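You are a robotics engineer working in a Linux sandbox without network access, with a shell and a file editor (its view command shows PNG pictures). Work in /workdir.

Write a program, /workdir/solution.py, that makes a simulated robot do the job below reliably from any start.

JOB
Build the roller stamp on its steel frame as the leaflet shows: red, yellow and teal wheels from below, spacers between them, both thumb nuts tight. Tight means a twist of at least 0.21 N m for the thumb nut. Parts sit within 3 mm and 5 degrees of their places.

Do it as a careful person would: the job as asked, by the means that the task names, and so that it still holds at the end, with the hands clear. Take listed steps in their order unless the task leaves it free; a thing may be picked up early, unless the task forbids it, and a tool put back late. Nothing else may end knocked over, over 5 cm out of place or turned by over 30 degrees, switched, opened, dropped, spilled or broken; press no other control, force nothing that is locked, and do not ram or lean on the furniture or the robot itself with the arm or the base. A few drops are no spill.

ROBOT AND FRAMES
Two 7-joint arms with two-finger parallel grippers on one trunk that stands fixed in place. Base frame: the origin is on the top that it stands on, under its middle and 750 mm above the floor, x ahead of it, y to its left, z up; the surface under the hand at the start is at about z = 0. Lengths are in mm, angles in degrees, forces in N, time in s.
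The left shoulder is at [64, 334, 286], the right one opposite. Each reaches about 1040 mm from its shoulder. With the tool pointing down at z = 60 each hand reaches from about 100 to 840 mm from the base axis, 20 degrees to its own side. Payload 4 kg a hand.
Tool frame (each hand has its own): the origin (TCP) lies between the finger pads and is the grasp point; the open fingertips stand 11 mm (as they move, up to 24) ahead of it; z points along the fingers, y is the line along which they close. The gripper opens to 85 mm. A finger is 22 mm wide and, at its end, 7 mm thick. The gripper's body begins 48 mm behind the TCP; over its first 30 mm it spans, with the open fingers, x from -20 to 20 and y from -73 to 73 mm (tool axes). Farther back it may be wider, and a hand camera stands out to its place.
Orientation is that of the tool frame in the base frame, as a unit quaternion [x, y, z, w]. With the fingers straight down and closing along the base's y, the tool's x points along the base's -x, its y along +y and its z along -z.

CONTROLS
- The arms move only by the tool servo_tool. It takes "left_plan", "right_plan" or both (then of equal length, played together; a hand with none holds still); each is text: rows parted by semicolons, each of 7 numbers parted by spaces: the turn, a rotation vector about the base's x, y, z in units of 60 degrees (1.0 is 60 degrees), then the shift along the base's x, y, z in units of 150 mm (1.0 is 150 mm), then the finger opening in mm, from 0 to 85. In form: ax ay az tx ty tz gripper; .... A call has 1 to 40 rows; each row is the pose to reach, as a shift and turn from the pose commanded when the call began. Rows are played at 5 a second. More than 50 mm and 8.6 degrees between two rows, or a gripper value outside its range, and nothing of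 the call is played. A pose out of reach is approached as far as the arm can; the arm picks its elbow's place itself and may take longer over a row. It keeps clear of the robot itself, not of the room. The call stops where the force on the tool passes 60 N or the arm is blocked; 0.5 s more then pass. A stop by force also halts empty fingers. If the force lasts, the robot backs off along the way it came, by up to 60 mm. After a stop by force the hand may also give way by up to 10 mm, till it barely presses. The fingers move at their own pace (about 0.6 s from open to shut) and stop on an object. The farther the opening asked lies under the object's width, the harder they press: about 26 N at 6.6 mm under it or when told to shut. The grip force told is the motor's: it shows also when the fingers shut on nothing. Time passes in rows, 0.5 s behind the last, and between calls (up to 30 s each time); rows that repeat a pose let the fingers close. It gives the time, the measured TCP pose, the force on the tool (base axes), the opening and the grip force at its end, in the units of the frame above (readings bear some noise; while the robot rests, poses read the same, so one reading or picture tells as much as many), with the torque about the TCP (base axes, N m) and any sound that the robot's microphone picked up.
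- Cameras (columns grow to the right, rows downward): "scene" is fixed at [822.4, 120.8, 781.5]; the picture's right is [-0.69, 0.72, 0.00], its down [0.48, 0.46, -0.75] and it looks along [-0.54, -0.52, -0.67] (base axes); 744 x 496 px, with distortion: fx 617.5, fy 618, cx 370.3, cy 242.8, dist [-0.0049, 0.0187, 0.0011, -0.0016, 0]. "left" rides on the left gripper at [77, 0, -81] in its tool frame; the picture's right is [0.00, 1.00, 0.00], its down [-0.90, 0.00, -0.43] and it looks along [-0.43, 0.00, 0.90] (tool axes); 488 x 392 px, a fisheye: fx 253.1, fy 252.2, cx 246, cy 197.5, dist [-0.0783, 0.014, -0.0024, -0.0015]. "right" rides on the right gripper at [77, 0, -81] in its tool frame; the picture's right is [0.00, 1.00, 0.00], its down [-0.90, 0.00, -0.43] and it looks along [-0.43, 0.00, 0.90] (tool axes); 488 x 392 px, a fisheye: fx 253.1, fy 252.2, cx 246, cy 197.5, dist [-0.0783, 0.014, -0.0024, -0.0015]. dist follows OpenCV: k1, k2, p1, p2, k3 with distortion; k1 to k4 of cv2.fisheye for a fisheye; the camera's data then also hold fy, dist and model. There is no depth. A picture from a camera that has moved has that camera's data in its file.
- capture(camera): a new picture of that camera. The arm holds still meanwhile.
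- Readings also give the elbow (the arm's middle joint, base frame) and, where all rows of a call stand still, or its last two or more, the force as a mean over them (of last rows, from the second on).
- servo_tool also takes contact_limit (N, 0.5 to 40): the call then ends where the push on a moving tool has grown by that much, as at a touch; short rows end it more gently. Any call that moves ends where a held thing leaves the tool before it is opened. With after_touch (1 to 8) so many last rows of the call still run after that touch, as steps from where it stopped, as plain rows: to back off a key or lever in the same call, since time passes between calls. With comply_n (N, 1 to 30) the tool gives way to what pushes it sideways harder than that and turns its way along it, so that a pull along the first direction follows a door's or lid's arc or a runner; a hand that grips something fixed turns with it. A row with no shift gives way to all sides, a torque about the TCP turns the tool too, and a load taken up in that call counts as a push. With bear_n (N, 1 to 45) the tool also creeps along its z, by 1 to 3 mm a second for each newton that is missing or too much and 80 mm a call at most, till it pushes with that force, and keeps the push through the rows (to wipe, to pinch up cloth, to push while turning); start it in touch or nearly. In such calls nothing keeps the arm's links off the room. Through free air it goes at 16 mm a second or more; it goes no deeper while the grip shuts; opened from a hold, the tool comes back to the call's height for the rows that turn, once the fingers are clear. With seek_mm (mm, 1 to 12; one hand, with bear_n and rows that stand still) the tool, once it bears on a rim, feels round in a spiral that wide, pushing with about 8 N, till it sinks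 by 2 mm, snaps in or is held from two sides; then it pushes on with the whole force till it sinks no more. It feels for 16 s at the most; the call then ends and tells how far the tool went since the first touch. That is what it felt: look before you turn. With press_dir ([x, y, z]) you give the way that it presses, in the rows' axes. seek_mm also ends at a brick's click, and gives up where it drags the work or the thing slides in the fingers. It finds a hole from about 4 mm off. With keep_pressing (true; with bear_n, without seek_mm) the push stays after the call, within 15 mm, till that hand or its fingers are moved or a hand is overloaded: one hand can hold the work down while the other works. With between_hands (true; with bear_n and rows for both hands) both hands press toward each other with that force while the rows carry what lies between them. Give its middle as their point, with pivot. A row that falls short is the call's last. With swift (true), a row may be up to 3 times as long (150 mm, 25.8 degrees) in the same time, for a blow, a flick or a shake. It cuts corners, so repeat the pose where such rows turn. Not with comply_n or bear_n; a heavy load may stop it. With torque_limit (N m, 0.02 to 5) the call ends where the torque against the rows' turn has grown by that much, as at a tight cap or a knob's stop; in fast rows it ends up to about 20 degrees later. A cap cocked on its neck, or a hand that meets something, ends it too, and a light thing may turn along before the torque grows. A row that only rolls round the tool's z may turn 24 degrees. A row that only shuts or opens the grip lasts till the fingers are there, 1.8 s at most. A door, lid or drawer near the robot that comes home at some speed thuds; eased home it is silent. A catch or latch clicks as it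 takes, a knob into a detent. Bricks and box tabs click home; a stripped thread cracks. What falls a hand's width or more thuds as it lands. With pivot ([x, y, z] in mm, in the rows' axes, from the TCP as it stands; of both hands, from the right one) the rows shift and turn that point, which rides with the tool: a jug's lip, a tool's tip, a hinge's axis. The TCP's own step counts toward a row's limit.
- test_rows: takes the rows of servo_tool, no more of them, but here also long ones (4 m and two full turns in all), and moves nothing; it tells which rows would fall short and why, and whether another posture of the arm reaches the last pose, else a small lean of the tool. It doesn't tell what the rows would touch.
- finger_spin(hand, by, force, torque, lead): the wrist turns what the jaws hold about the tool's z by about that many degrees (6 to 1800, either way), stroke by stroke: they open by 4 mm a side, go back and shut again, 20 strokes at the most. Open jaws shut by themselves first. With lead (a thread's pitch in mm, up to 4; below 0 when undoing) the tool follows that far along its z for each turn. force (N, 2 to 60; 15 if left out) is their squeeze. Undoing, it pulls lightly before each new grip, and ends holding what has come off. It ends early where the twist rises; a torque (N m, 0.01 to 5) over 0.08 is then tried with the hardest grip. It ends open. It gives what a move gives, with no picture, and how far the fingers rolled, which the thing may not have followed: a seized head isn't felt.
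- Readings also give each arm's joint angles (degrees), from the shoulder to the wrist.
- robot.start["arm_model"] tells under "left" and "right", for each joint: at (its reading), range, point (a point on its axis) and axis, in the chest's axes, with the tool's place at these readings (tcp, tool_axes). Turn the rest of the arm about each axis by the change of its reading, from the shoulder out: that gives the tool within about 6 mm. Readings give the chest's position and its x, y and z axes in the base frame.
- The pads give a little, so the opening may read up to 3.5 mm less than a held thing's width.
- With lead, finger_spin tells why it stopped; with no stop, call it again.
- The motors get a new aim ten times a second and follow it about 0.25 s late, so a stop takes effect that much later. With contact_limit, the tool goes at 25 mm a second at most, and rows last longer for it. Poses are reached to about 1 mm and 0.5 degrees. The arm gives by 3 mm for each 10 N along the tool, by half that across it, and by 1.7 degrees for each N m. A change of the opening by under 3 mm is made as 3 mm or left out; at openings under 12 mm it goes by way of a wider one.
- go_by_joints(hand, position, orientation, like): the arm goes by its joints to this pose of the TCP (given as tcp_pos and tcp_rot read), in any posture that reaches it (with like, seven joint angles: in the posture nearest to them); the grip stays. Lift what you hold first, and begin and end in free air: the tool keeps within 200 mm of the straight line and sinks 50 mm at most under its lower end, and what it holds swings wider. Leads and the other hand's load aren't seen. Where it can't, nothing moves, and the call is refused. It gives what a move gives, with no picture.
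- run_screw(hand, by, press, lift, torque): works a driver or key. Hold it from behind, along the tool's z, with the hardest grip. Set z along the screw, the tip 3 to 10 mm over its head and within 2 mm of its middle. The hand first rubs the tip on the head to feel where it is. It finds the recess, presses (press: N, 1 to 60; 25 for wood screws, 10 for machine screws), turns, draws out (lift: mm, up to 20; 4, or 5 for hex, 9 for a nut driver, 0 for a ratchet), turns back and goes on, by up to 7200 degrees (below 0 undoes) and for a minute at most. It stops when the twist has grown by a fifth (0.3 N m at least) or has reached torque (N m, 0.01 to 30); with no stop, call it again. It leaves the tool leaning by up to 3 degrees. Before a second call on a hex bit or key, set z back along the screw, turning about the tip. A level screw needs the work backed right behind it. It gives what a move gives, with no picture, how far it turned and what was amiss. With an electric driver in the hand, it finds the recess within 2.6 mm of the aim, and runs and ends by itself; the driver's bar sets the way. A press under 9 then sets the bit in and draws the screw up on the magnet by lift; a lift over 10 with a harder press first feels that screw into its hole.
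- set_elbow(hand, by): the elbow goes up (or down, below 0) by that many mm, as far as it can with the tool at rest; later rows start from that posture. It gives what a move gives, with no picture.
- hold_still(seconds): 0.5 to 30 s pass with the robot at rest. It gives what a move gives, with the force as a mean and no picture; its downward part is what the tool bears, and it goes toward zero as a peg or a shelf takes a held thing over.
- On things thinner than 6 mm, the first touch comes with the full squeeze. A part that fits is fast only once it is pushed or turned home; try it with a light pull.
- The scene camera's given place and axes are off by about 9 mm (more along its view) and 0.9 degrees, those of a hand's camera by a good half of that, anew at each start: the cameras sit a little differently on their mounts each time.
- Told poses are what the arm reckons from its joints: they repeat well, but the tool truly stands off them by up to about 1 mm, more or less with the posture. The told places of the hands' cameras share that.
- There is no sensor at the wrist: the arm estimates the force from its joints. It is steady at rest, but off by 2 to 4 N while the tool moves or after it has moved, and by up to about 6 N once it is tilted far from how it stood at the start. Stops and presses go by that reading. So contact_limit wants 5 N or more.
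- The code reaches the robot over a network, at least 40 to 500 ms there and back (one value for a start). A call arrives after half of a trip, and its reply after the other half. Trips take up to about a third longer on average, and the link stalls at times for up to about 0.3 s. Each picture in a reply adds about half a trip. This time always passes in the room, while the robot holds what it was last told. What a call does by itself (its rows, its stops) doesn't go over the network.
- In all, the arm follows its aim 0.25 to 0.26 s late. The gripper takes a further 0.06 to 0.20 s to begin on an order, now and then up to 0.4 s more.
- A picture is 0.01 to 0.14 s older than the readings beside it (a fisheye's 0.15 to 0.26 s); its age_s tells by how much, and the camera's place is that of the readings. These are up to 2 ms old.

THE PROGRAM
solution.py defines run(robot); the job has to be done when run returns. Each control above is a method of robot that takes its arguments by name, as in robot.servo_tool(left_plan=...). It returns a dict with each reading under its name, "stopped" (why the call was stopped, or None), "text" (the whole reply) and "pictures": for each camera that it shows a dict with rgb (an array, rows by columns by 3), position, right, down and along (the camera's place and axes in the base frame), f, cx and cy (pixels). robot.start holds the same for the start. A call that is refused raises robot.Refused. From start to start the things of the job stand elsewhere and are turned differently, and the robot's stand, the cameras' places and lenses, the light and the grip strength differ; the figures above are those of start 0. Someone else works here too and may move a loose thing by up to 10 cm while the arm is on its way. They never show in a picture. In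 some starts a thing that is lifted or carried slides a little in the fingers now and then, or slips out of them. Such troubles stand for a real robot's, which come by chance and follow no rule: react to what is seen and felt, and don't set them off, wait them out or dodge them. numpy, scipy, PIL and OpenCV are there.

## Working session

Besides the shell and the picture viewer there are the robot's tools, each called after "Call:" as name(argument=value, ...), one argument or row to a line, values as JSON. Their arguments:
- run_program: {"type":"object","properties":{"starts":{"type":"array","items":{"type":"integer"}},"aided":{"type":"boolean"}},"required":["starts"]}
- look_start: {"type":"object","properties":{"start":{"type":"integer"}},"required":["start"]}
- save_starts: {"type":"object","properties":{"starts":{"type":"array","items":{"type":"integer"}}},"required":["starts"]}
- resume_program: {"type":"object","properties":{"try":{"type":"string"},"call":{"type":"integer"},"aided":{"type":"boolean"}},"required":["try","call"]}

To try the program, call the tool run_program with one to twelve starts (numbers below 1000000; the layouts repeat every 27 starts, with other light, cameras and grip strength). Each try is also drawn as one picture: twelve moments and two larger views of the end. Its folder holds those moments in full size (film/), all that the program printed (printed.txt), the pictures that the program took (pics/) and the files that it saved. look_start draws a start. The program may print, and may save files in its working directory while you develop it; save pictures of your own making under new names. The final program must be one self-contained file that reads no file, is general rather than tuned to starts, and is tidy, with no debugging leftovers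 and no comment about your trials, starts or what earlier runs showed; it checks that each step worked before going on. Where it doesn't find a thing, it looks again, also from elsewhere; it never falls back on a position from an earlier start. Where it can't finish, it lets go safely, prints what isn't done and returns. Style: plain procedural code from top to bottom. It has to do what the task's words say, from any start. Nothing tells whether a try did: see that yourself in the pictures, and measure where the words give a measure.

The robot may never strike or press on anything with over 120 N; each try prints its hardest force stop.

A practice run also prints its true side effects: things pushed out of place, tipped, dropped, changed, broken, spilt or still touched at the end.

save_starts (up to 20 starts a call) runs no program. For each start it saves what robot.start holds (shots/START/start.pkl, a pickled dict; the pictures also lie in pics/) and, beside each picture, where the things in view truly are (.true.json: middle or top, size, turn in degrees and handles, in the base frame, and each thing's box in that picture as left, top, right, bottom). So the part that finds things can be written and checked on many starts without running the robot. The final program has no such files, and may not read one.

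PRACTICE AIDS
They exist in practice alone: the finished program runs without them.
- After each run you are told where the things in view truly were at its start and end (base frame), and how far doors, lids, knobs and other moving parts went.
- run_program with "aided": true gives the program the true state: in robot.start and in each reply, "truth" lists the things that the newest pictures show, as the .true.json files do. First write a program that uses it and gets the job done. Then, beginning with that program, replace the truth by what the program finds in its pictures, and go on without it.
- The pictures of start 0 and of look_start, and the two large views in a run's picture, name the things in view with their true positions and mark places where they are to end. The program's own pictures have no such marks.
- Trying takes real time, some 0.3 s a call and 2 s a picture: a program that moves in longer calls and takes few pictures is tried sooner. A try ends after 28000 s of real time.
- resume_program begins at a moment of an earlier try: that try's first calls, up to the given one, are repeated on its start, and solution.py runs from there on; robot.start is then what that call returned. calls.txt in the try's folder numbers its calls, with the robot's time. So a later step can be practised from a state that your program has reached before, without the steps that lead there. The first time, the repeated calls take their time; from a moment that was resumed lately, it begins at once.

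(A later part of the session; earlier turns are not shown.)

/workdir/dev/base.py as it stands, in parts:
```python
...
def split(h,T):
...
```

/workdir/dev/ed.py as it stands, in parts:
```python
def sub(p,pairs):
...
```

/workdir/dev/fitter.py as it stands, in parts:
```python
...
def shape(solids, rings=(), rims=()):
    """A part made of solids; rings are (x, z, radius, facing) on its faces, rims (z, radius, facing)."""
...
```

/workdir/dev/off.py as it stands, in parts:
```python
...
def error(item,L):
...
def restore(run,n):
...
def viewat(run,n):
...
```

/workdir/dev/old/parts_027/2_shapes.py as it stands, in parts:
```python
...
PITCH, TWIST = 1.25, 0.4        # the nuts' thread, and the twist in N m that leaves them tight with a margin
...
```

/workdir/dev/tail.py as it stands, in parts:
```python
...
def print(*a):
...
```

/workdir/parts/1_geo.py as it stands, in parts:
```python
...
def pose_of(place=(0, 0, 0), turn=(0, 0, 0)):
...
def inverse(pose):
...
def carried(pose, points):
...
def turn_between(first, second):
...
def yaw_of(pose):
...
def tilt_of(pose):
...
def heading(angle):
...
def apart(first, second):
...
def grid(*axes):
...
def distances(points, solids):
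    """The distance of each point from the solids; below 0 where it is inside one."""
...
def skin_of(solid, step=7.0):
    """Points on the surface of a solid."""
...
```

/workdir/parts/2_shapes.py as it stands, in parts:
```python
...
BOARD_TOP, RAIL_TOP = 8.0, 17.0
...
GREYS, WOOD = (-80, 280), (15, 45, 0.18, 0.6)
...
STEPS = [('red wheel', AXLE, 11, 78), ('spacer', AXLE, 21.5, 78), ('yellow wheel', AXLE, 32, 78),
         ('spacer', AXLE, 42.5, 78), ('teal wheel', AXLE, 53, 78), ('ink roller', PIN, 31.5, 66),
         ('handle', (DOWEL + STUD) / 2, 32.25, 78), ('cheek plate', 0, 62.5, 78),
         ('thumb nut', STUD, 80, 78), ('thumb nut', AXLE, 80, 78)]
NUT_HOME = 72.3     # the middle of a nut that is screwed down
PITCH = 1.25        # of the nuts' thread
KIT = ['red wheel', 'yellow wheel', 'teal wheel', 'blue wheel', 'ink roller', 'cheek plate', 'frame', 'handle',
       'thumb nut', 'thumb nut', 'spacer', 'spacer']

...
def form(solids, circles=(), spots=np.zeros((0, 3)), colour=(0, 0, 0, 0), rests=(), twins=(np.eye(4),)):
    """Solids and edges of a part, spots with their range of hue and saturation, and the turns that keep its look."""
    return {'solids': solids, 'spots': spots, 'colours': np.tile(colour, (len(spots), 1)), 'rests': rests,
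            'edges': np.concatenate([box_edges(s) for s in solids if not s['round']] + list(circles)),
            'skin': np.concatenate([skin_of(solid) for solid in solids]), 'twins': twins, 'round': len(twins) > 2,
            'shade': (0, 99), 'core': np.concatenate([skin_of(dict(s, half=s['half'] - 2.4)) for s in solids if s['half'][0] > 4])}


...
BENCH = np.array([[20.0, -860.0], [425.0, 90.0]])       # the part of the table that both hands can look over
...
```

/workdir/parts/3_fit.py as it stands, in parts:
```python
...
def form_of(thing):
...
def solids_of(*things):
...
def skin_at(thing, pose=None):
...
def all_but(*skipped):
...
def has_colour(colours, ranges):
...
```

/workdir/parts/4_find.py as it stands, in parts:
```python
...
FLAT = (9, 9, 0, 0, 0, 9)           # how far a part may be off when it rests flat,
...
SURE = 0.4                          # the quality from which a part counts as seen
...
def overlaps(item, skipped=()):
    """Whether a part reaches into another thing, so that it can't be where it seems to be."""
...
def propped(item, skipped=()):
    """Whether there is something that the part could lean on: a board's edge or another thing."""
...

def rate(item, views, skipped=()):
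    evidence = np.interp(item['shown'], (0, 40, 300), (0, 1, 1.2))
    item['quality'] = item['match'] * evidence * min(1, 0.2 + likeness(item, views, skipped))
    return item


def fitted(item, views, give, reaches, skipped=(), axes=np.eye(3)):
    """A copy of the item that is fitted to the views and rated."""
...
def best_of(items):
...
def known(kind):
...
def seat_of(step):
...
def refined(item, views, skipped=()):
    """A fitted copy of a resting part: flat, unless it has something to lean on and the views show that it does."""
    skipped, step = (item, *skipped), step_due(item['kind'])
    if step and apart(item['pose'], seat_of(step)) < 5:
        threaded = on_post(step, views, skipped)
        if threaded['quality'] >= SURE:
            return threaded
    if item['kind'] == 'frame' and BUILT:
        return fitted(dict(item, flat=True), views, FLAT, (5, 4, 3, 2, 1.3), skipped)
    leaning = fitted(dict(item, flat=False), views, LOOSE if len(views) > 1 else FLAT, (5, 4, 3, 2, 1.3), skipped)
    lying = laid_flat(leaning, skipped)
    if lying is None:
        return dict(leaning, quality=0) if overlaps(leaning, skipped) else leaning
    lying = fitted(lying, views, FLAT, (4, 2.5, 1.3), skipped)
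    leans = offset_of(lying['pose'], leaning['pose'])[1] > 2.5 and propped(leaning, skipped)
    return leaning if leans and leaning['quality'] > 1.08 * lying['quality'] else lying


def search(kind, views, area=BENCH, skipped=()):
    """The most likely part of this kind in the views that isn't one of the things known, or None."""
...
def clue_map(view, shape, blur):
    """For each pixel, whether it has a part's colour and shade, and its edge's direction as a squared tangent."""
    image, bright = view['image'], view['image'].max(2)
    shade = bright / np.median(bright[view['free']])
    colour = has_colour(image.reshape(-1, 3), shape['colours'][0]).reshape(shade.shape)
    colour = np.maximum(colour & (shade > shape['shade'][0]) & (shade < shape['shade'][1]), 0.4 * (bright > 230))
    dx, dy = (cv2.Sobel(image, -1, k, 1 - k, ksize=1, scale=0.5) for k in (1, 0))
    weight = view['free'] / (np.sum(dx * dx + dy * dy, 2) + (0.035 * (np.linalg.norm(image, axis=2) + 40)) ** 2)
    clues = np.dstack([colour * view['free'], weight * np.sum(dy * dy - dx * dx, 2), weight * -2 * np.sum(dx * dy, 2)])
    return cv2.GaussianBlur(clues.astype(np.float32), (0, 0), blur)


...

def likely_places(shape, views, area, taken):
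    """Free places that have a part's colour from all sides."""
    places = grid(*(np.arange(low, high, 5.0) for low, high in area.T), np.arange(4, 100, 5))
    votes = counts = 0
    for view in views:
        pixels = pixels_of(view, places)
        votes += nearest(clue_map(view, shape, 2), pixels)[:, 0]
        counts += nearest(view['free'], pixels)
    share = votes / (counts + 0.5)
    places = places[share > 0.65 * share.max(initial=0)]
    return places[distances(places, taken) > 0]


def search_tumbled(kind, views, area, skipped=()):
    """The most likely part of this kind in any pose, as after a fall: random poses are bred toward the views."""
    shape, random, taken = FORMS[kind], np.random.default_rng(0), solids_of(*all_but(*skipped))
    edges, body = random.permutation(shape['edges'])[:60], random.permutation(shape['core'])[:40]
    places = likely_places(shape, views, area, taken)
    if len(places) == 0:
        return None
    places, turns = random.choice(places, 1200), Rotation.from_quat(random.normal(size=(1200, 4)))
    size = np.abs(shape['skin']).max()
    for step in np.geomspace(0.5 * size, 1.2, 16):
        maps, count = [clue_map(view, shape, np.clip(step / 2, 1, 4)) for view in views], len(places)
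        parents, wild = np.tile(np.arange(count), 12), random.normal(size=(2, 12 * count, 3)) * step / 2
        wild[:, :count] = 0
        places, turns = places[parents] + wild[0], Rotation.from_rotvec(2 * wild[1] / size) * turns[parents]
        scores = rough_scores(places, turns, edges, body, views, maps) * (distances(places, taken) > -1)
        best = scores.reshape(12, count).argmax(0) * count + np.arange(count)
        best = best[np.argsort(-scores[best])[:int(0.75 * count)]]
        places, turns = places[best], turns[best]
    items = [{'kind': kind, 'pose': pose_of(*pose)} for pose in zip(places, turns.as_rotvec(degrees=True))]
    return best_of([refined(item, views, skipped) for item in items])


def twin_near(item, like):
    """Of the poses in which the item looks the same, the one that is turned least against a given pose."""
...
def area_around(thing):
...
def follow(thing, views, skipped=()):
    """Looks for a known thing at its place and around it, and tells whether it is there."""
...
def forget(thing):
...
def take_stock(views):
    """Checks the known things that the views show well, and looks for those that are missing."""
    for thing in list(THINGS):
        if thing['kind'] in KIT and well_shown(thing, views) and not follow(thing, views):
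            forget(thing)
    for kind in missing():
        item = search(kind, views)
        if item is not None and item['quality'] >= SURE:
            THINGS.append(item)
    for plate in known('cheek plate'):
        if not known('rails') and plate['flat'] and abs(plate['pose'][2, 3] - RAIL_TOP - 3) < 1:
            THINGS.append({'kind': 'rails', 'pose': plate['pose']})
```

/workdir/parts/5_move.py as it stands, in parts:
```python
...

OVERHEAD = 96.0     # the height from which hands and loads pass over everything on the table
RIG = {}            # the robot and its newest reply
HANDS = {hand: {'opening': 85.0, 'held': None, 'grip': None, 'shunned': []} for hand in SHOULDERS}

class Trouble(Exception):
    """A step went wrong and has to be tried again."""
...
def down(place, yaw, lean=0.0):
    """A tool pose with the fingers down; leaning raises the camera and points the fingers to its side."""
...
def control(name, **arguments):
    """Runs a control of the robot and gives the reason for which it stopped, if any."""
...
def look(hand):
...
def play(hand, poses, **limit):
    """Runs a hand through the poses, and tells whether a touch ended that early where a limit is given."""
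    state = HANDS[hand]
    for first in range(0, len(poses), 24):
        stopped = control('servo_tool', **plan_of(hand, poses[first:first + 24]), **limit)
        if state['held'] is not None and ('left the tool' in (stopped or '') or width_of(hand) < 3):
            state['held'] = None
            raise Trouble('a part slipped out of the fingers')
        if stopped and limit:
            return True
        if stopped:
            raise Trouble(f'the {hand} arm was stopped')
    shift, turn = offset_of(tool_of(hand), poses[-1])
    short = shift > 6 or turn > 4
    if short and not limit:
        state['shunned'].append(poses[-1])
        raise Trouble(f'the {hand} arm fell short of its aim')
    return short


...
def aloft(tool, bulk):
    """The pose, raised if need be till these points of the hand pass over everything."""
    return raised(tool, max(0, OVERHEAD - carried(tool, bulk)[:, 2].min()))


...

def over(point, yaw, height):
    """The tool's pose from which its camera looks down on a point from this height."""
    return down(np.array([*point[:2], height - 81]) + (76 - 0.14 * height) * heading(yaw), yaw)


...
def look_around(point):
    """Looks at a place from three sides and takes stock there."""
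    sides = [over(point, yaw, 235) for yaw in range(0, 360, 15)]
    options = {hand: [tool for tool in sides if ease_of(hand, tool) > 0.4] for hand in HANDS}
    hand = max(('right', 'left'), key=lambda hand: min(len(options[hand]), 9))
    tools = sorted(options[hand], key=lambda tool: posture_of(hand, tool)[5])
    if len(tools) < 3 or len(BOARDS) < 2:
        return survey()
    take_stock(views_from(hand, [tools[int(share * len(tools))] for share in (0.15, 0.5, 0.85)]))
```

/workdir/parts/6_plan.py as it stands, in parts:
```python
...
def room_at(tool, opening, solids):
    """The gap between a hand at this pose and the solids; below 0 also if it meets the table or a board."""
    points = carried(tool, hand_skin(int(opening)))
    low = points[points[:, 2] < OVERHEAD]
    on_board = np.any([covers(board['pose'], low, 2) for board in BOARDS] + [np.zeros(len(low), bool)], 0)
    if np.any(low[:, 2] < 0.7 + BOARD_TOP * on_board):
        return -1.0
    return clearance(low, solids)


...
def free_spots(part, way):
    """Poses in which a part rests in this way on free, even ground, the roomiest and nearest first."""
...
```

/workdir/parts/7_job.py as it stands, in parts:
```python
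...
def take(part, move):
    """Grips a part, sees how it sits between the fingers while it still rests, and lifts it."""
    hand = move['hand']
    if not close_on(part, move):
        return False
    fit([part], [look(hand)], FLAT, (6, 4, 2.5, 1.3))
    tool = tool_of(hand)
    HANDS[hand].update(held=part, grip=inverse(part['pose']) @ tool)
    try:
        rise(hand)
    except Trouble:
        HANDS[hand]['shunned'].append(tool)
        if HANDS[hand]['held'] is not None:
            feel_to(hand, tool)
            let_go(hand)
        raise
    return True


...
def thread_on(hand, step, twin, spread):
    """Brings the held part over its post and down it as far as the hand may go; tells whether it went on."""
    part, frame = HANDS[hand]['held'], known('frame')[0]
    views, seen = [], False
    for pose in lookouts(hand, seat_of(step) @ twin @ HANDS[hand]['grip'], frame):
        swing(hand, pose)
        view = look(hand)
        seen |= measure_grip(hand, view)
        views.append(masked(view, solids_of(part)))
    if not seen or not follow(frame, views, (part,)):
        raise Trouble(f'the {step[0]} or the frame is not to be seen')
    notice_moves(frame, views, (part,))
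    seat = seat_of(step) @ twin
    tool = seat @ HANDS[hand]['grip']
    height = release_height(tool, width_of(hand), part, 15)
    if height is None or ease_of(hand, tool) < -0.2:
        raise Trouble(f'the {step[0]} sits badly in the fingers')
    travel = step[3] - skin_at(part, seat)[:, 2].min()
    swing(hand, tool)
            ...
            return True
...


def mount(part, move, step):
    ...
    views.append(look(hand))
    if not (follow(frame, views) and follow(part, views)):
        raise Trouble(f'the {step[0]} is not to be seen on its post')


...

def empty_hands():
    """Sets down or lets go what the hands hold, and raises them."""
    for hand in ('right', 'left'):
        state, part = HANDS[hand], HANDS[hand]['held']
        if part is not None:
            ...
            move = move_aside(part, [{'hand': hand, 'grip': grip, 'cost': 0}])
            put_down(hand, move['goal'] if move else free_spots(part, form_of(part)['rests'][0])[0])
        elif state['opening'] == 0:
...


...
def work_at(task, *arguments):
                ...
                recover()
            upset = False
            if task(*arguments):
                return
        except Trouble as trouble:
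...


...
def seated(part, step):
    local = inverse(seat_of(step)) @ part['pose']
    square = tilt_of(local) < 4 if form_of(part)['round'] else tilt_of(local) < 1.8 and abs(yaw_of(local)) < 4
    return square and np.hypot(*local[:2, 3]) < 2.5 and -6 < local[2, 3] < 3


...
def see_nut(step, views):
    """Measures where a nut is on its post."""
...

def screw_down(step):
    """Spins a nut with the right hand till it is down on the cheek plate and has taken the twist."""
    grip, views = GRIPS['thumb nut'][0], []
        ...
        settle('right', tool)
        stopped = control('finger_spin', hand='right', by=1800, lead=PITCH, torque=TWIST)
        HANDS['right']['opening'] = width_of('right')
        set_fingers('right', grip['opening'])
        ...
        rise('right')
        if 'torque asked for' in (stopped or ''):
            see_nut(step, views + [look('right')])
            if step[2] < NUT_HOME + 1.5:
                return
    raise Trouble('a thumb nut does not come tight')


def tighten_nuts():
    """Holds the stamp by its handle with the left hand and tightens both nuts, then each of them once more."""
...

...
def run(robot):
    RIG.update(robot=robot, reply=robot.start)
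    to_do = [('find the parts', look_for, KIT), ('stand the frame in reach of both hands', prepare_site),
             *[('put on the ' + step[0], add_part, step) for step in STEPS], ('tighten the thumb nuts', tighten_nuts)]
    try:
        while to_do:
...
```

```bash
cd /workdir && ls runs | tail -30 && grep -h finger_spin runs/027_start{31,46,50}/log.txt | cut -c1-420 | head -40; cat dev/ev; cat dev/res; cat dev/t16.py
```

```text
025_start34
025_start36
025_start37
025_start40
025_start41
025_start42
025_start44
026_start27
026_start31
026_start37
026_start45
026_start46
026_start47
026_start48
026_start49
026_start50
026_start51
027_start27
027_start31
027_start37
027_start45
027_start46
027_start47
027_start48
027_start49
027_start50
027_start51
027_start52
027_start53
028_start47
 392   544    . finger_spin right {'by': 1800, 'lead': 1.25, 'torque': 0.4} [324.0, -317.7, 96.4] F [-0.3, -0.8, -0.3] w 43.2 Q [43, 22, 52, 138, -35, 32, -137]  fingers rolled: 1030.0 | strokes: 6
 404   630    . finger_spin right {'by': 1800, 'lead': 1.25, 'torque': 0.4} [324.1, -318.0, 92.9] F [1.5, 0.3, 0.2] w 43.2 Q [44, 24, 55, 138, -39, 34, -133]  fingers rolled: 1030.0 | strokes: 6
 418   718    . finger_spin right {'by': 1800, 'lead': 1.25, 'torque': 0.4} [324.4, -317.1, 91.9] F [1.3, 1.4, -0.4] w 42.8 Q [19, 18, 20, 137, -14, 26, 8] the twist at the wrist rose to the torque asked for fingers rolled: 167.0 | strokes: 3
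 430   752    . finger_spin right {'by': 1800, 'lead': 1.25, 'torque': 0.4} [325.6, -429.0, 96.4] F [1.1, -1.3, -0.6] w 45.2 Q [28, 29, 65, 135, -44, 39, -128]  fingers rolled: 1030.0 | strokes: 6
 445   842    . finger_spin right {'by': 1800, 'lead': 1.25, 'torque': 0.4} [326.3, -429.2, 93.1] F [1.1, -1.0, 0.0] w 44.0 Q [26, 30, 63, 135, -44, 39, -128]  fingers rolled: 1030.0 | strokes: 6
 457   929    . finger_spin right {'by': 1800, 'lead': 1.25, 'torque': 0.4} [325.8, -428.8, 91.6] F [-0.1, -1.7, -0.5] w 42.0 Q [9, 22, 38, 134, -27, 31, -31] it turns too hard, or the strokes slip, at about 0.27 N m fingers rolled: 165.0 | strokes: 3
 467   963    . finger_spin right {'by': 1800, 'lead': 1.25, 'torque': 0.4} [324.4, -431.5, 92.3] F [-0.5, 0.7, -0.8] w 43.2 Q [3, 21, 30, 135, -21, 28, 1] the twist at the wrist rose to the torque asked for fingers rolled: 310.0 | strokes: 5
 512  1078    . finger_spin right {'by': 1800, 'lead': 1.25, 'torque': 0.4} [322.6, -317.0, 92.4] F [-0.2, -1.3, -1.4] w 42.0 Q [-14, 20, -20, 136, 14, 27, 113] the twist at the wrist rose to the torque asked for fingers rolled: 1.0 | strokes: 2
 525  1103    . finger_spin right {'by': 1800, 'lead': 1.25, 'torque': 0.4} [316.6, -430.0, 91.8] F [1.1, -0.7, -0.9] w 43.6 Q [-3, 20, 23, 136, -16, 27, 4] the twist at the wrist rose to the torque asked for fingers rolled: 310.0 | strokes: 5
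 570  1220    . finger_spin right {'by': 1800, 'lead': 1.25, 'torque': 0.4} [317.4, -314.6, 94.2] F [0.4, -1.2, 0.1] w 44.0 Q [20, 17, 20, 138, -14, 26, -26] the twist at the wrist rose to the torque asked for fingers rolled: 343.0 | strokes: 5
 598  1308    . finger_spin right {'by': 1800, 'lead': 1.25, 'torque': 0.4} [305.6, -428.0, 92.2] F [0.6, -0.2, 0.4] w 42.0 Q [2, 19, 30, 138, -20, 27, 1] the twist at the wrist rose to the torque asked for fingers rolled: 311.0 | strokes: 6
 627  1400    . finger_spin right {'by': 1800, 'lead': 1.25, 'torque': 0.4} [314.5, -314.4, 93.4] F [0.1, -0.3, -1.5] w 43.6 Q [19, 17, 19, 139, -13, 25, -2] the twist at the wrist rose to the torque asked for fingers rolled: 325.0 | strokes: 5
 654  1483    . finger_spin right {'by': 1800, 'lead': 1.25, 'torque': 0.4} [298.6, -426.1, 92.5] F [0.5, 0.8, -2.1] w 44.8 Q [4, 19, 33, 139, -23, 27, -39]  fingers rolled: 559.0 | strokes: 9
 667  1572    . finger_spin right {'by': 1800, 'lead': 1.25, 'torque': 0.4} [297.6, -424.6, 93.7] F [0.7, 0.8, -1.5] w 42.4 Q [30, 29, 70, 140, -46, 39, -134]  fingers rolled: 670.0 | strokes: 8
 682  1663    . finger_spin right {'by': 1800, 'lead': 1.25, 'torque': 0.4} [296.0, -423.8, 93.6] F [1.1, -0.5, 0.1] w 42.4 Q [30, 29, 70, 140, -46, 38, -133]  fingers rolled: 670.0 | strokes: 8
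 696  1753    . finger_spin right {'by': 1800, 'lead': 1.25, 'torque': 0.4} [297.0, -423.7, 91.7] F [2.0, -1.0, 0.0] w 42.4 Q [-28, 18, -7, 138, 5, 25, 123] the twist at the wrist rose to the torque asked for fingers rolled: 2.0 | strokes: 2
 406   570    . finger_spin right {'by': 1800, 'lead': 1.25, 'torque': 0.4} [324.4, -286.8, 95.1] F [1.2, -0.8, -0.2] w 44.2 Q [45, 21, 46, 138, -32, 30, -142]  fingers rolled: 1030.0 | strokes: 6
 421   659    . finger_spin right {'by': 1800, 'lead': 1.25, 'torque': 0.4} [324.7, -287.4, 93.4] F [2.6, -0.7, -0.5] w 41.9 Q [49, 24, 53, 137, -36, 33, -137]  fingers rolled: 1030.0 | strokes: 6
 435   746    . finger_spin right {'by': 1800, 'lead': 1.25, 'torque': 0.4} [325.0, -287.4, 93.4] F [0.9, -0.7, -0.3] w 41.9 Q [20, 18, 13, 136, -9, 26, 16] the twist at the wrist rose to the torque asked for fingers rolled: 160.0 | strokes: 3
 450   780    . finger_spin right {'by': 1800, 'lead': 1.25, 'torque': 0.4} [326.5, -399.5, 94.6] F [0.7, 0.1, -0.1] w 44.8 Q [32, 29, 63, 136, -42, 39, -130]  fingers rolled: 1030.0 | strokes: 6
 465   868    . finger_spin right {'by': 1800, 'lead': 1.25, 'torque': 0.4} [325.7, -399.9, 92.3] F [1.1, 0.1, -1.1] w 41.9 Q [31, 28, 62, 136, -43, 38, -129]  fingers rolled: 1030.0 | strokes: 6
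 480   956    . finger_spin right {'by': 1800, 'lead': 1.25, 'torque': 0.4} [325.0, -399.8, 93.3] F [1.0, -0.5, -1.4] w 41.9 Q [19, 22, 44, 136, -30, 31, -43] the twist at the wrist rose to the torque asked for fingers rolled: 194.0 | strokes: 3
 496   997    . finger_spin right {'by': 1800, 'lead': 1.25, 'torque': 0.4} [323.1, -287.3, 92.5] F [1.9, -0.1, -1.3] w 44.2 Q [-5, 19, -18, 136, 13, 26, 125] the twist at the wrist rose to the torque asked for fingers rolled: 54.0 | strokes: 2
 525  1049    . finger_spin right {'by': 1800, 'lead': 1.25, 'torque': 0.4} [323.8, -400.0, 92.1] F [0.5, 0.3, -1.3] w 45.1 Q [-28, 20, -16, 135, 13, 26, 134] the twist at the wrist rose to the torque asked for fingers rolled: 31.0 | strokes: 2
 423   648    . finger_spin right {'by': 1800, 'lead': 1.25, 'torque': 0.4} [329.2, -296.8, 96.0] F [0.8, 1.0, -0.5] w 44.0 Q [44, 22, 46, 137, -31, 31, -144]  fingers rolled: 1030.0 | strokes: 6
 438   738    . finger_spin right {'by': 1800, 'lead': 1.25, 'torque': 0.4} [327.6, -296.2, 92.9] F [-0.3, 1.0, -0.1] w 41.9 Q [47, 24, 53, 137, -38, 33, -136]  fingers rolled: 1030.0 | strokes: 6
 453   828    . finger_spin right {'by': 1800, 'lead': 1.25, 'torque': 0.4} [328.1, -295.8, 90.3] F [0.3, 0.8, -0.8] w 41.5 Q [22, 19, 19, 136, -13, 26, 1] the twist at the wrist rose to the torque asked for fingers rolled: 186.0 | strokes: 3
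 468   864    . finger_spin right {'by': 1800, 'lead': 1.25, 'torque': 0.4} [325.2, -408.2, 95.9] F [-0.1, 1.2, -1.0] w 45.0 Q [30, 28, 63, 136, -43, 38, -128]  fingers rolled: 1030.0 | strokes: 6
 482   955    . finger_spin right {'by': 1800, 'lead': 1.25, 'torque': 0.4} [324.8, -408.0, 93.1] F [0.3, 2.3, -0.7] w 45.0 Q [29, 28, 62, 137, -44, 37, -127]  fingers rolled: 1030.0 | strokes: 6
 494  1042    . finger_spin right {'by': 1800, 'lead': 1.25, 'torque': 0.4} [325.2, -407.9, 90.0] F [-0.6, 1.4, -1.5] w 45.0 Q [11, 21, 35, 136, -25, 28, -25] the twist at the wrist rose to the torque asked for fingers rolled: 235.0 | strokes: 3
 510  1083    . finger_spin right {'by': 1800, 'lead': 1.25, 'torque': 0.4} [327.9, -295.9, 92.1] F [0.5, 0.5, 0.5] w 44.0 Q [-1, 19, -10, 135, 8, 26, 108] the twist at the wrist rose to the torque asked for fingers rolled: 11.0 | strokes: 2
 535  1135    . finger_spin right {'by': 1800, 'lead': 1.25, 'torque': 0.4} [322.9, -406.7, 92.0] F [0.4, 0.2, -0.4] w 43.1 Q [-20, 19, -5, 135, 4, 26, 122] the twist at the wrist rose to the torque asked for fingers rolled: 1.0 | strokes: 2
#!/usr/bin/env python3
# dev/ev RUN... : one line of notable events per run
import sys,re,numpy as np
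for run in sys.argv[1:]:
    out=[];cur=''
    for l in open('/workdir/runs/%s/log.txt'%run):
        w=l.split()
        if len(w)<3: continue
        n=w[0]
        if w[2]=='TAKE':
            cur=re.match(r'.*TAKE (.*) (left|right) cost (\S+)',l); c=float(cur.group(3)); cur=cur.group(1).split()[-1 if 'wheel' not in cur.group(1) else 0]+cur.group(2)[0].upper()
            if c>2.5: out.append('%s:%s cost%.1f'%(n,cur,c))
        elif w[2]=='PUT': out.append('%s:put %s'%(n,cur))
        elif w[2]=='grip':
            a=re.findall(r'\[([^\]]*)\]',l); s,t=[np.array(x.split(),float) for x in a[:2]]
            e=np.array(a[2].split(),float) if len(a)>2 else np.zeros(3)
            if w[3]!='True': out.append('%s:LOST %s'%(n,cur))
            elif np.linalg.norm(s)>1.6 or np.linalg.norm(t)>2: out.append('%s:slid %s %.1f/%.1f/%.0f°'%(n,cur,s[0],s[2],t[1]))
            if np.linalg.norm(e)>3 and w[3]=='True': out.append('%s:GRIPERR %s'%(n,e))
        elif w[2]=='thread' and w[3]=='False': out.append('%s:NOTHREAD %s'%(n,cur))
        elif w[2]=='took' and w[3]=='False': out.append('%s:replan %s'%(n,cur))
        elif w[2] in('NOTICED','UNREACHABLE'): out.append('%s:%s'%(n,w[2]))
        elif w[2]=='SURVEY' and ('missing []' not in l or n!='22'): out.append('%s:SURVEY %s'%(n,re.search(r'\[[^\]]*\]',l).group(0)))
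        elif w[2]=='follow' and 'ERR' in l and w[3]=='True':
            e=np.array(re.search(r'ERR \[([^\]]*)\]',l).group(1).split(),float)
            if np.linalg.norm(e)>3.2 and 'frame' not in l or np.linalg.norm(e)>5: out.append('%s:ERR %s %s'%(n,w[5],e))
        elif w[2]=='PRINT' and 'built' not in l: out.append('%s:!%s(%s)'%(n,' '.join(w[3:]).replace('Trying again: ',''),cur))
        elif 'hardest' in l and 'hardest' not in ' '.join(out): out.append('%s:%s'%(n,l[l.index('hardest'):].strip()))
        elif w[2]=='END': out.append(' '.join(w[3:]))
        elif 'Traceback' in l: out.append('CRASH')
    print(run.split('start')[1],'|','; '.join(out))
#!/usr/bin/env python3
import sys,base64,zlib,os
os.system('/workdir/dev/mk')
open('/workdir/solution.py','a').write('\n_CALL = %d\n_RESUME = %r\n'%(int(sys.argv[2]),base64.b64encode(zlib.compress(open('/workdir/runs/%s/state_%03d.pkl'%(sys.argv[1],int(sys.argv[2])),'rb').read())).decode()))
exec(open('/workdir/dev/off.py').read())
# dev/t16.py RUN:n:kind ...   general search on the three views up to capture n
ims=[]
for a in sys.argv[1:]:
    run,n,kind=a.split(':'); run='runs/'+run; n=int(n)
    caps=[int(l.split()[0]) for l in open(run+'/calls.txt') if l.split()[-1]=='capture']; ns=[c for c in caps if c<=n][-3:]
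    s=restore(run,ns[-1]); views=[viewat(run,c) for c in ns]
    centre=np.mean([camera_of(v)[:3,3] for v in views],0)
    lost=min(known(kind),key=lambda t:np.linalg.norm(t['pose'][:2,3]-centre[:2]),default=None)
    if lost is not None: forget(lost)
    t=time.time(); it=search_tumbled(kind,views,area_around({'pose':pose_of(centre)})); t=time.time()-t
    e=error(it,s['reply']['truth']) if it else None
    print(a,'%.1fs'%t, it and (it['pose'][:3,3],'tilt %.0f q %.2f m %.2f'%(tilt_of(it['pose']),it['quality'],it['match']),it['flat']),e)
    if it: ims+=[draw(v,[it],3,330) for v in views]
sheet(ims,6 if len(ims)>3 else 3,330 if len(ims)<=3 else 220)
```

```bash
cd /workdir && cat dev/off.py && cat dev/ed.py && grep -n "follow False\|PRINT" runs/027_start{31,37,46,47,48,50,51,52,53}/log.txt | cut -c1-230; grep -h "follow .* frame" runs/027_start31/log.txt | tail -32 | cut -c1-150
```

```text
import sys,json,glob,pickle,time
sys.path.insert(0,'/workdir/dev')
from mont import mont
from lay import layout
for _f in sorted(glob.glob('/workdir/parts/*.py')): exec(compile(open(_f).read(),_f,'exec'))
CAM_IN_TOOL=np.eye(4); CAM_IN_TOOL[:3,:3]=np.array([[0,1,0],[-.9031,0,-.4294],[-.4294,0,.9031]]).T; CAM_IN_TOOL[:3,3]=[76.2,0,-81.2]
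def loadv(path,opening=85):
    j=json.load(open(path.replace('.png','.json'))); j['rgb']=cv2.imread(path)[:,:,::-1].copy()
    v=view_of(j,'left' if 'left' in path else 'right',np.eye(4),opening); tool=v['told']@inverse(CAM_IN_TOOL)
    v=view_of(j,v['hand'],tool,opening); v['rgb']=j['rgb']; v['path']=path; return v
def draw(view,items,scale=2,crop=None):
    im=cv2.resize(view['rgb'][:,:,::-1],None,fx=scale,fy=scale,interpolation=cv2.INTER_CUBIC); allp=[]
    for it in items:
        p,t=visible_edges(view,it,solids_of(*neighbours(it)))
        if not len(p): continue
        px=(pixels_of(view,p)+.5)*scale-.5; allp.append(px)
        for u in px: cv2.circle(im,(int(round(u[0])),int(round(u[1]))),1,(0,255,0),-1)
    if crop and allp:
        a=np.concatenate(allp); lo=np.maximum(a.min(0)-25,0).astype(int); hi=(a.max(0)+25).astype(int)
        im=im[lo[1]:hi[1],lo[0]:hi[0]]
    if crop: im=cv2.resize(im,None,fx=crop/max(im.shape),fy=crop/max(im.shape),interpolation=cv2.INTER_AREA)
    return im
TRUE={'frame':'roller frame','red wheel':'red pattern','yellow wheel':'yellow pattern','teal wheel':'teal pattern','blue wheel':'blue pattern','spacer':'spacer','ink roller':'ink roller','handle':'roller handle','cheek plate':'cheek plate','thumb nut':'thumb nut','board':' board'}
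def error(item,L):
    c=carried(item['pose'],{'frame':(0,0,39),'handle':(39,0,0)}.get(item['kind'],(0,0,0)))
    ts=[t for t in L if TRUE[item['kind']] in t['name'] and 'centre' in t]
    if not ts: return None
    t=min(ts,key=lambda t:np.linalg.norm(c-t['centre'])); e=c-t['centre']
    dy=wrapped(yaw_of(item['pose'])-t['yaw']) if item['kind'] in('frame','handle','cheek plate') else 0
    if item['kind']=='board': e[2]=0
    return np.r_[e,dy,tilt_of(item['pose'])-min(t['tilt'],180-t['tilt']) if item['kind']!='board' else 0]
def reset():
    THINGS.clear(); BOARDS.clear(); BUILT.clear(); FORMS["frame"]=frame_form(); MOUNTS['left']=np.eye(4); MOUNTS['right']=np.eye(4)
def restore(run,n):
    s=pickle.load(open('%s/state_%03d.pkl'%(run,n),'rb'))
    THINGS[:]=s['THINGS']; BOARDS[:]=s['BOARDS']; BUILT[:]=s['BUILT']; MOUNTS.update(s['MOUNTS']); HANDS.update(s['HANDS']); FORMS['frame']=assembly_form(BUILT)
    RIG['reply']=s['reply']
    if s['site'] is not None: RIG['site']=s['site']
    return s
def viewat(run,n):
    s=pickle.load(open('%s/state_%03d.pkl'%(run,n),'rb')); p=picat(run,n)
    h='left' if 'left' in p else 'right'; return loadv(p,min(85,max(0,s['reply'][h+'_width'])))
def picat(run,n):
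    caps=[int(l.split()[0]) for l in open(run+'/calls.txt') if l.split()[-1]=='capture']
    ps=sorted([p for p in glob.glob(run+'/pics/*.png') if '/000_' not in p],key=lambda p:int(p.split('/')[-1].split('_')[0]))
    return ps[caps.index(n)]
def sheet(ims,cols,size,out='dev/m1.png'):
    W=np.zeros(((len(ims)+cols-1)//cols*size,cols*size,3),np.uint8)
    for i,im in enumerate(ims):
        f=size/max(im.shape[:2]); im=cv2.resize(im,None,fx=f,fy=f,interpolation=cv2.INTER_AREA)[:size,:size]
        W[(i//cols)*size:(i//cols)*size+im.shape[0],(i%cols)*size:(i%cols)*size+im.shape[1]]=im
    cv2.imwrite('/workdir/'+out,W)
np.set_printoptions(suppress=True,precision=2,linewidth=200)
def sub(p,pairs):
    p='/workdir/'+p; s=open(p).read()
    for a,b in pairs:
        assert s.count(a)==1,(p,a,s.count(a)); s=s.replace(a,b)
    open(p,'w').write(s)
def between(p,a,b,new):
    p='/workdir/'+p; s=open(p).read(); i=s.index(a); j=s.index(b,i) if b else len(s); open(p,'w').write(s[:i]+new+s[j:])
runs/027_start31/log.txt:192: 471  1006   follow False 2 frame [ 325.1 -375.2    0. ] yaw 90.8 tilt 0.0 q 0.64 m 0.53 n 720  ERR [ 3.1 -1.2  0. ] dyaw 1.8 tilt 0/0
runs/027_start31/log.txt:193: 471  1006 PRINT Trying again: the stamp is not where it was
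runs/027_start31/log.txt:207: 529  1148   follow False 2 frame [ 319.7 -373.4    0. ] yaw 88.1 tilt 0.0 q 0.74 m 0.61 n 345  ERR [ 3.7 -0.4  0. ] dyaw 2.1 tilt 0/0
runs/027_start31/log.txt:208: 529  1148 PRINT Trying again: the stamp is not where it was
runs/027_start31/log.txt:263: 718  1809 PRINT The roller stamp is built and both thumb nuts are tight.
runs/027_start37/log.txt:210: 527  1170 PRINT The roller stamp is built and both thumb nuts are tight.
runs/027_start46/log.txt:213: 548  1108 PRINT The roller stamp is built and both thumb nuts are tight.
runs/027_start47/log.txt:129: 295   460   follow False 2 frame [ 324.8 -355.8   -0. ] yaw 89.7 tilt 0.0 q 0.86 m 0.72 n 597  ERR [-0.2 -0.8 -0. ] dyaw -0.3 tilt 0/0
runs/027_start47/log.txt:130: 295   460 PRINT Trying again: the cheek plate is not to be seen on its post
runs/027_start47/log.txt:220: 544  1284 PRINT The roller stamp is built and both thumb nuts are tight.
runs/027_start48/log.txt:38:  40   107 PRINT Trying again: a part slipped out of the fingers
runs/027_start48/log.txt:69:  68   170 PRINT Trying again: a part slipped out of the fingers
runs/027_start48/log.txt:687: 613  1411 PRINT The roller stamp is built and both thumb nuts are tight.
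runs/027_start50/log.txt:142: 326   505 PRINT Trying again: a part slipped out of the fingers
runs/027_start50/log.txt:219: 557  1195 PRINT The roller stamp is built and both thumb nuts are tight.
runs/027_start51/log.txt:211: 511  1138 PRINT The roller stamp is built and both thumb nuts are tight.
runs/027_start52/log.txt:29:  87   173   follow False 1 red wheel [ 214.9 -555.2   14. ] yaw 165.0 tilt 0.0 q 0.67 m 0.61 n 169  ERR [21.9 41.8 -0. ] dyaw 0.0 tilt 0/0
runs/027_start52/log.txt:30:  87   173 PRINT Trying again: the red wheel is not to be seen where it was
runs/027_start52/log.txt:92: 219   368 PRINT Trying again: a part slipped out of the fingers
runs/027_start52/log.txt:192: 431   673 PRINT Trying again: a part slipped out of the fingers
runs/027_start52/log.txt:264: 648  1350 PRINT The roller stamp is built and both thumb nuts are tight.
runs/027_start53/log.txt:51: 128   249 PRINT Trying again: a part slipped out of the fingers
runs/027_start53/log.txt:78: 183   352 PRINT Trying again: a part slipped out of the fingers
runs/027_start53/log.txt:148: 329   608 PRINT Trying again: a part slipped out of the fingers
runs/027_start53/log.txt:192: 430   786 PRINT Trying again: a part slipped out of the fingers
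runs/027_start53/log.txt:254: 624  1490 PRINT The roller stamp is built and both thumb nuts are tight.
 370   512   follow True 1 frame [ 326.8 -372.1    0. ] yaw 91.3 tilt 0.0 q 0.69 m 0.58 n 481  ERR [0.8 2.9 0. ] dyaw 0.3 tilt 0/0
 375   517   follow True 1 frame [ 326.2 -371.6    0. ] yaw 91.3 tilt 0.0 q 0.65 m 0.54 n 481  ERR [0.2 3.4 0. ] dyaw 0.3 tilt 0/0
 384   536   follow True 1 frame [ 325.2 -374.8    0. ] yaw 90.7 tilt 0.0 q 0.64 m 0.53 n 321  ERR [-0.8  0.2  0. ] dyaw -0.3 tilt 0/0
 399   624   follow True 2 frame [ 325.4 -375.7    0. ] yaw 90.9 tilt 0.0 q 0.55 m 0.46 n 954  ERR [0.4 0.3 0. ] dyaw -0.1 tilt 0/0
 411   710   follow True 2 frame [ 325.6 -375.8    0. ] yaw 91.0 tilt 0.0 q 0.52 m 0.43 n 960  ERR [-0.4 -0.8  0. ] dyaw 0.0 tilt 0/0
 422   739   follow True 2 frame [ 324.7 -375.9    0. ] yaw 90.8 tilt 0.0 q 0.58 m 0.49 n 1288  ERR [-0.3 -0.9  0. ] dyaw -0.2 tilt 0/0
 425   746   follow True 1 frame [ 325.3 -374.7    0. ] yaw 90.9 tilt 0.0 q 0.74 m 0.62 n 331  ERR [0.3 0.3 0. ] dyaw -0.1 tilt 0/0
 437   833   follow True 2 frame [ 325.6 -374.8    0. ] yaw 91.0 tilt 0.0 q 0.61 m 0.51 n 998  ERR [0.6 0.2 0. ] dyaw 0.0 tilt 0/0
 452   923   follow True 2 frame [ 325.8 -374.9    0. ] yaw 91.1 tilt 0.0 q 0.61 m 0.51 n 988  ERR [-0.2  0.1  0. ] dyaw 0.1 tilt 0/0
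 463   958   follow True 2 frame [ 325.1 -375.2    0. ] yaw 90.8 tilt 0.0 q 0.64 m 0.53 n 720  ERR [ 0.1 -0.2  0. ] dyaw -0.2 tilt 0/0
 471  1006   follow False 2 frame [ 325.1 -375.2    0. ] yaw 90.8 tilt 0.0 q 0.64 m 0.53 n 720  ERR [ 3.1 -1.2  0. ] dyaw 1.8 tilt 0/0
 483  1033   follow True 3 frame [ 322.4 -374.9    0. ] yaw 89.6 tilt 0.0 q 0.65 m 0.54 n 1093  ERR [ 0.4 -0.9  0. ] dyaw 0.6 tilt 0/0
 490  1047   follow True 1 frame [ 322.8 -371.6    0. ] yaw 89.4 tilt 0.0 q 0.70 m 0.58 n 473  ERR [0.8 2.4 0. ] dyaw 0.4 tilt 0/0
 495  1052   follow True 1 frame [ 322.4 -371.1    0. ] yaw 89.4 tilt 0.0 q 0.70 m 0.58 n 474  ERR [0.4 2.9 0. ] dyaw 0.4 tilt 0/0
 504  1070   follow True 1 frame [ 322.1 -374.6    0. ] yaw 88.9 tilt 0.0 q 0.66 m 0.55 n 362  ERR [ 0.1 -0.6  0. ] dyaw -0.1 tilt 0/0
 516  1093   follow True 2 frame [ 319.3 -373.8    0. ] yaw 87.8 tilt 0.0 q 0.63 m 0.53 n 592  ERR [-0.7  0.2  0. ] dyaw -0.2 tilt 0/0
 519  1096   follow True 1 frame [ 319.7 -373.4    0. ] yaw 88.1 tilt 0.0 q 0.74 m 0.61 n 345  ERR [-0.3  0.6  0. ] dyaw 0.1 tilt 0/0
 529  1148   follow False 2 frame [ 319.7 -373.4    0. ] yaw 88.1 tilt 0.0 q 0.74 m 0.61 n 345  ERR [ 3.7 -0.4  0. ] dyaw 2.1 tilt 0/0
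 541  1174   follow True 3 frame [ 316.  -373.7    0. ] yaw 86.6 tilt 0.0 q 0.66 m 0.55 n 1067  ERR [ 0.  -0.7  0. ] dyaw 0.6 tilt 0/0
 548  1188   follow True 1 frame [ 316.3 -370.2    0. ] yaw 86.5 tilt 0.0 q 0.70 m 0.58 n 472  ERR [0.3 2.8 0. ] dyaw 0.5 tilt 0/0
 553  1193   follow True 1 frame [ 316.2 -370.     0. ] yaw 86.4 tilt 0.0 q 0.67 m 0.56 n 476  ERR [0.2 3.  0. ] dyaw 0.4 tilt 0/0
 562  1211   follow True 1 frame [ 315.5 -373.5    0. ] yaw 85.8 tilt 0.0 q 0.57 m 0.48 n 422  ERR [-0.5 -0.5  0. ] dyaw -0.2 tilt 0/0
 574  1263   follow True 2 frame [ 311.9 -373.4    0. ] yaw 84.8 tilt 0.0 q 0.63 m 0.52 n 1195  ERR [-0.1 -0.4  0. ] dyaw 0.8 tilt 0/0
 590  1300   follow True 1 frame [ 312.2 -372.6    0. ] yaw 84.6 tilt 0.0 q 0.66 m 0.55 n 395  ERR [0.2 0.4 0. ] dyaw 0.6 tilt 0/0
 602  1356   follow True 2 frame [ 309.6 -372.4    0. ] yaw 83.8 tilt 0.0 q 0.57 m 0.48 n 959  ERR [-0.4 -0.4  0. ] dyaw 0.8 tilt 0/0
 619  1392   follow True 1 frame [ 309.4 -372.3    0. ] yaw 83.2 tilt 0.0 q 0.54 m 0.45 n 460  ERR [-0.6 -0.3  0. ] dyaw -0.8 tilt 0/0
 631  1442   follow True 2 frame [ 307.5 -372.4    0. ] yaw 82.8 tilt 0.0 q 0.64 m 0.53 n 1289  ERR [-0.5 -0.4  0. ] dyaw -0.2 tilt 0/0
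 646  1474   follow True 1 frame [ 308.3 -371.4    0. ] yaw 82.9 tilt 0.0 q 0.73 m 0.61 n 403  ERR [0.3 0.6 0. ] dyaw -0.1 tilt 0/0
 660  1564   follow True 2 frame [ 306.5 -371.3    0. ] yaw 82.1 tilt 0.0 q 0.62 m 0.52 n 779  ERR [ 0.5 -0.3  0. ] dyaw 0.1 tilt 0/0
 674  1654   follow True 2 frame [ 306.  -371.2    0. ] yaw 82.1 tilt 0.0 q 0.66 m 0.55 n 1066  ERR [ 0.  -0.2  0. ] dyaw 0.1 tilt 0/0
 689  1745   follow True 2 frame [ 305.  -370.5    0. ] yaw 81.5 tilt 0.0 q 0.65 m 0.54 n 1065  ERR [-0.   0.5  0. ] dyaw 0.5 tilt 0/0
 700  1767   follow True 2 frame [ 305.6 -370.7    0. ] yaw 81.8 tilt 0.0 q 0.66 m 0.55 n 724  ERR [0.6 0.3 0. ] dyaw 0.8 tilt 0/0
```

```bash
cd /workdir && cat > /tmp/e1.py <<'EOF'
exec(open('/workdir/dev/ed.py').read())
sub('parts/2_shapes.py',[
("""PITCH = 1.25        # of the nuts' thread
""","""PITCH = 1.25        # of the nuts' thread
TWISTS = (0.36, 0.31, 0.27)     # N m to ask for on a nut: the next one whenever the fingers slip on it
"""),
("""            'shade': (0, 99), 'core': np.concatenate([skin_of(dict(s, half=s['half'] - 2.4)) for s in solids if s['half'][0] > 4])}""",
"""            'core': np.concatenate([skin_of(dict(s, half=s['half'] - 2.4)) for s in solids if s['half'][0] > 4]),
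            'shade': (0, 99)}"""),
])
sub('parts/4_find.py',[
("""def rate(item, views, skipped=()):""","""def possible(item, skipped=()):
    \"\"\"Whether a part can stay in this pose: on the table or on something else, and inside neither.\"\"\"
    lowest = skin_at(item)[:, 2].min()
    return lowest > -4 and (lowest < BOARD_TOP + 4 or propped(item, skipped)) and not overlaps(item, skipped)


def rate(item, views, skipped=()):"""),
("""        return fitted(dict(item, flat=True), views, FLAT, (5, 4, 3, 2, 1.3), skipped)
""","""        return best_of([fitted(dict(item, flat=True), views, FLAT, (*wide, 5, 4, 3, 2, 1.3), skipped)
                        for wide in ((), (16, 12, 9, 7))])
"""),
("""        return dict(leaning, quality=0) if overlaps(leaning, skipped) else leaning""",
"""        return leaning if possible(leaning, skipped) else dict(leaning, quality=0)"""),
("""    colour = has_colour(image.reshape(-1, 3), shape['colours'][0]).reshape(shade.shape)
    colour = np.maximum(colour & (shade > shape['shade'][0]) & (shade < shape['shade'][1]), 0.4 * (bright > 230))
""","""    colour, wood = (has_colour(image.reshape(-1, 3), hues).reshape(shade.shape) for hues in (shape['colours'][0], WOOD))
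    colour = colour * (shade > shape['shade'][0]) * (shade < shape['shade'][1]) * (1 - 0.7 * wood)
    colour = np.maximum(colour, 0.25 * (bright > 230))
"""),
("""def likely_places(shape, views, area, taken):
    \"\"\"Free places that have a part's colour from all sides.\"\"\"
    places = grid(*(np.arange(low, high, 5.0) for low, high in area.T), np.arange(4, 100, 5))""",
"""def likely_places(shape, views, taken):
    \"\"\"Free places over the bench that have a part's colour from all sides.\"\"\"
    places = grid(*(np.arange(low, high, 5.0) for low, high in BENCH.T), np.arange(4, 100, 5))"""),
("""    share = votes / (counts + 0.5)
    places = places[share > 0.65 * share.max(initial=0)]
    return places[distances(places, taken) > 0]
""","""    share = votes / (counts + 1) * (counts > 1)
    share[share > 0.05] *= distances(places[share > 0.05], taken) > 0
    return places[share > max(0.65 * share.max(), 0.05)]
"""),
("def search_tumbled(kind, views, area, skipped=()):","def search_tumbled(kind, views):"),
("solids_of(*all_but(*skipped))\n    edges, body","solids_of(*THINGS)\n    edges, body"),
("likely_places(shape, views, area, taken)\n","likely_places(shape, views, taken)\n"),
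("""    return best_of([refined(item, views, skipped) for item in items])


def twin_near""","""    return best_of([refined(item, views) for item in items])


def twin_near"""),
("""        item = search(kind, views)
        if item is not None and item['quality'] >= SURE:
            THINGS.append(item)
""","""        item = search(kind, views)
        if item is None or item['quality'] < 1.3 * SURE:
            item = best_of(filter(None, (item, search_tumbled(kind, views))))
        if item is not None and item['quality'] >= SURE:
            THINGS.append(item)
"""),
])
sub('parts/5_move.py',[
("""OVERHEAD = 96.0     # the height from which hands and loads pass over everything on the table
RIG = {}            # the robot and its newest reply
""","""OVERHEAD = 96.0     # the height from which hands and loads pass over all that lies as it should
RIG = {}            # the robot, its newest reply and view, the height for passing over things, and the building site
"""),
("""            state['held'] = None
            raise Trouble('a part slipped out of the fingers')""","""            forget(state['held'])
            state['held'] = None
            raise Trouble('a part slipped out of the fingers')"""),
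("max(0, OVERHEAD - carried(tool, bulk)[:, 2].min())","max(0, RIG['overhead'] - carried(tool, bulk)[:, 2].min())"),
("""def over(point, yaw, height):
    \"\"\"The tool's pose from which its camera looks down on a point from this height.\"\"\"
    return down(np.array([*point[:2], height - 81]) + (76 - 0.14 * height) * heading(yaw), yaw)
""","""def over(point, yaw, height, slant=0.14):
    \"\"\"The tool's pose from which its camera looks down on a point, from this height and with this slant.\"\"\"
    return down(np.array([*point[:2], height - 81]) + (76 - slant * height) * heading(yaw), yaw)
"""),
("sides = [over(point, yaw, 235) for","sides = [over(point, yaw, 235, 0.33) for"),
])
sub('parts/6_plan.py',[("low = points[points[:, 2] < OVERHEAD]","low = points[points[:, 2] < RIG['overhead']]")])
sub('parts/7_job.py',[
("HANDS[hand].update(held=part, grip=inverse(part['pose']) @ tool)","HANDS[hand].update(held=part, grip=inverse(part['pose']) @ tool, origin=part['pose'])"),
("""    if not (follow(frame, views) and follow(part, views)):
""","""    follow(frame, views)
    if not follow(part, views):
"""),
("move['goal'] if move else free_spots(part, form_of(part)['rests'][0])[0])","move['goal'] if move else state['origin'])"),
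("""    empty_hands()
    look_around(place)
""","""    empty_hands()
    RIG['overhead'] = OVERHEAD + 40
    look_around(place)
"""),
("""            upset = False
            if task""","""            upset = False
            RIG['overhead'] = max([OVERHEAD] + [skin_at(thing)[:, 2].max() + 9 for thing in THINGS])
            if task"""),
("""    local = inverse(seat_of(step)) @ part['pose']
    square = tilt_of(local) < 4 if form_of(part)['round'] else tilt_of(local) < 1.8 and abs(yaw_of(local)) < 4
    return square and np.hypot(*local[:2, 3]) < 2.5 and -6 < local[2, 3] < 3
""","""    seat = seat_of(step)
    pose = twin_near(part, seat)
    turn = turn_between(seat, pose)
    square = np.hypot(*turn[:2]) < (4 if form_of(part)['round'] else 1.8) and abs(turn[2]) < 4
    return square and apart(pose, seat) < 2.5 and -4 < pose[2, 3] - seat[2, 3] < 3
"""),
("""def screw_down(step):
    \"\"\"Spins a nut with the right hand till it is down on the cheek plate and has taken the twist.\"\"\"""",
"""def screw_down(step, twists):
    \"\"\"Spins a nut with the right hand till it is down on the cheek plate and has taken the first of the twists.\"\"\""""),
("""        stopped = control('finger_spin', hand='right', by=1800, lead=PITCH, torque=TWIST)
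""","""        home = step[2] < NUT_HOME + 1.5
        stopped = control('finger_spin', hand='right', by=400 if home else 1800, lead=PITCH, torque=twists[0]) or ''
"""),
("""        if 'torque asked for' in (stopped or ''):
            see_nut(step, views + [look('right')])
            if step[2] < NUT_HOME + 1.5:
                return
""","""        if 'torque asked for' in stopped:
            see_nut(step, views + [look('right')])
            if step[2] < NUT_HOME + 1.5:
                return
        elif 'strokes slip' in stopped and len(twists) > 1:
            twists.pop(0)
"""),
("def tighten_nuts():","def tighten_nuts(twists):"),
("        screw_down(step)\n","        screw_down(step, twists)\n"),
("""    RIG.update(robot=robot, reply=robot.start)
""","""    RIG.update(robot=robot, reply=robot.start, overhead=OVERHEAD)
"""),
("""for step in STEPS], ('tighten the thumb nuts', tighten_nuts)]""","""for step in STEPS],
             ('tighten the thumb nuts', tighten_nuts, list(TWISTS))]"""),
])
sub('dev/mk',[("lambda: True","lambda *a: True")])
sub('dev/off.py',[("np.set_printoptions(suppress","RIG['overhead']=OVERHEAD\nnp.set_printoptions(suppress")])
sub('dev/t16.py',[("search_tumbled(kind,views,area_around({'pose':pose_of(centre)}))","search_tumbled(kind,views)")])
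EOF
python3 /tmp/e1.py && dev/mk && grep -n "tilt_of\|yaw_of" parts/*.py | cut -c1-140
cat > /tmp/t.py <<'EOF'
exec(open('/workdir/dev/off.py').read())
for run,n in (('027_start31',471),('027_start31',529),('027_start47',295)):
    run='runs/'+run
    caps=[int(l.split()[0]) for l in open(run+'/calls.txt') if l.split()[-1]=='capture']; ns=[c for c in caps if c<=n][-2:]
    s=restore(run,ns[-1]); views=[viewat(run,c) for c in ns]
    f=known('frame')[0]; t=time.time(); r=follow(f,views); print(r,f['quality'],error(f,s['reply']['truth']) if 'truth' in s['reply'] else None,time.time()-t)
EOF
python3 /tmp/t.py; grep -n "AROUND" runs/02[3-7]*/log.txt | awk -F: '{print $1,$3}' | wc -l
```

```text
parts/1_geo.py:69:def yaw_of(pose):
parts/1_geo.py:73:def tilt_of(pose):
True 0.5982734711969273 [-0.2  -0.64  0.    0.38  0.  ] 0.8053562641143799
True 0.5948563742225228 [-0.44 -0.42  0.    0.5   0.  ] 0.9740738868713379
False 0.8582049073933288 [-0.2  -0.85 -0.   -0.27  0.  ] 0.4869670867919922
163
```

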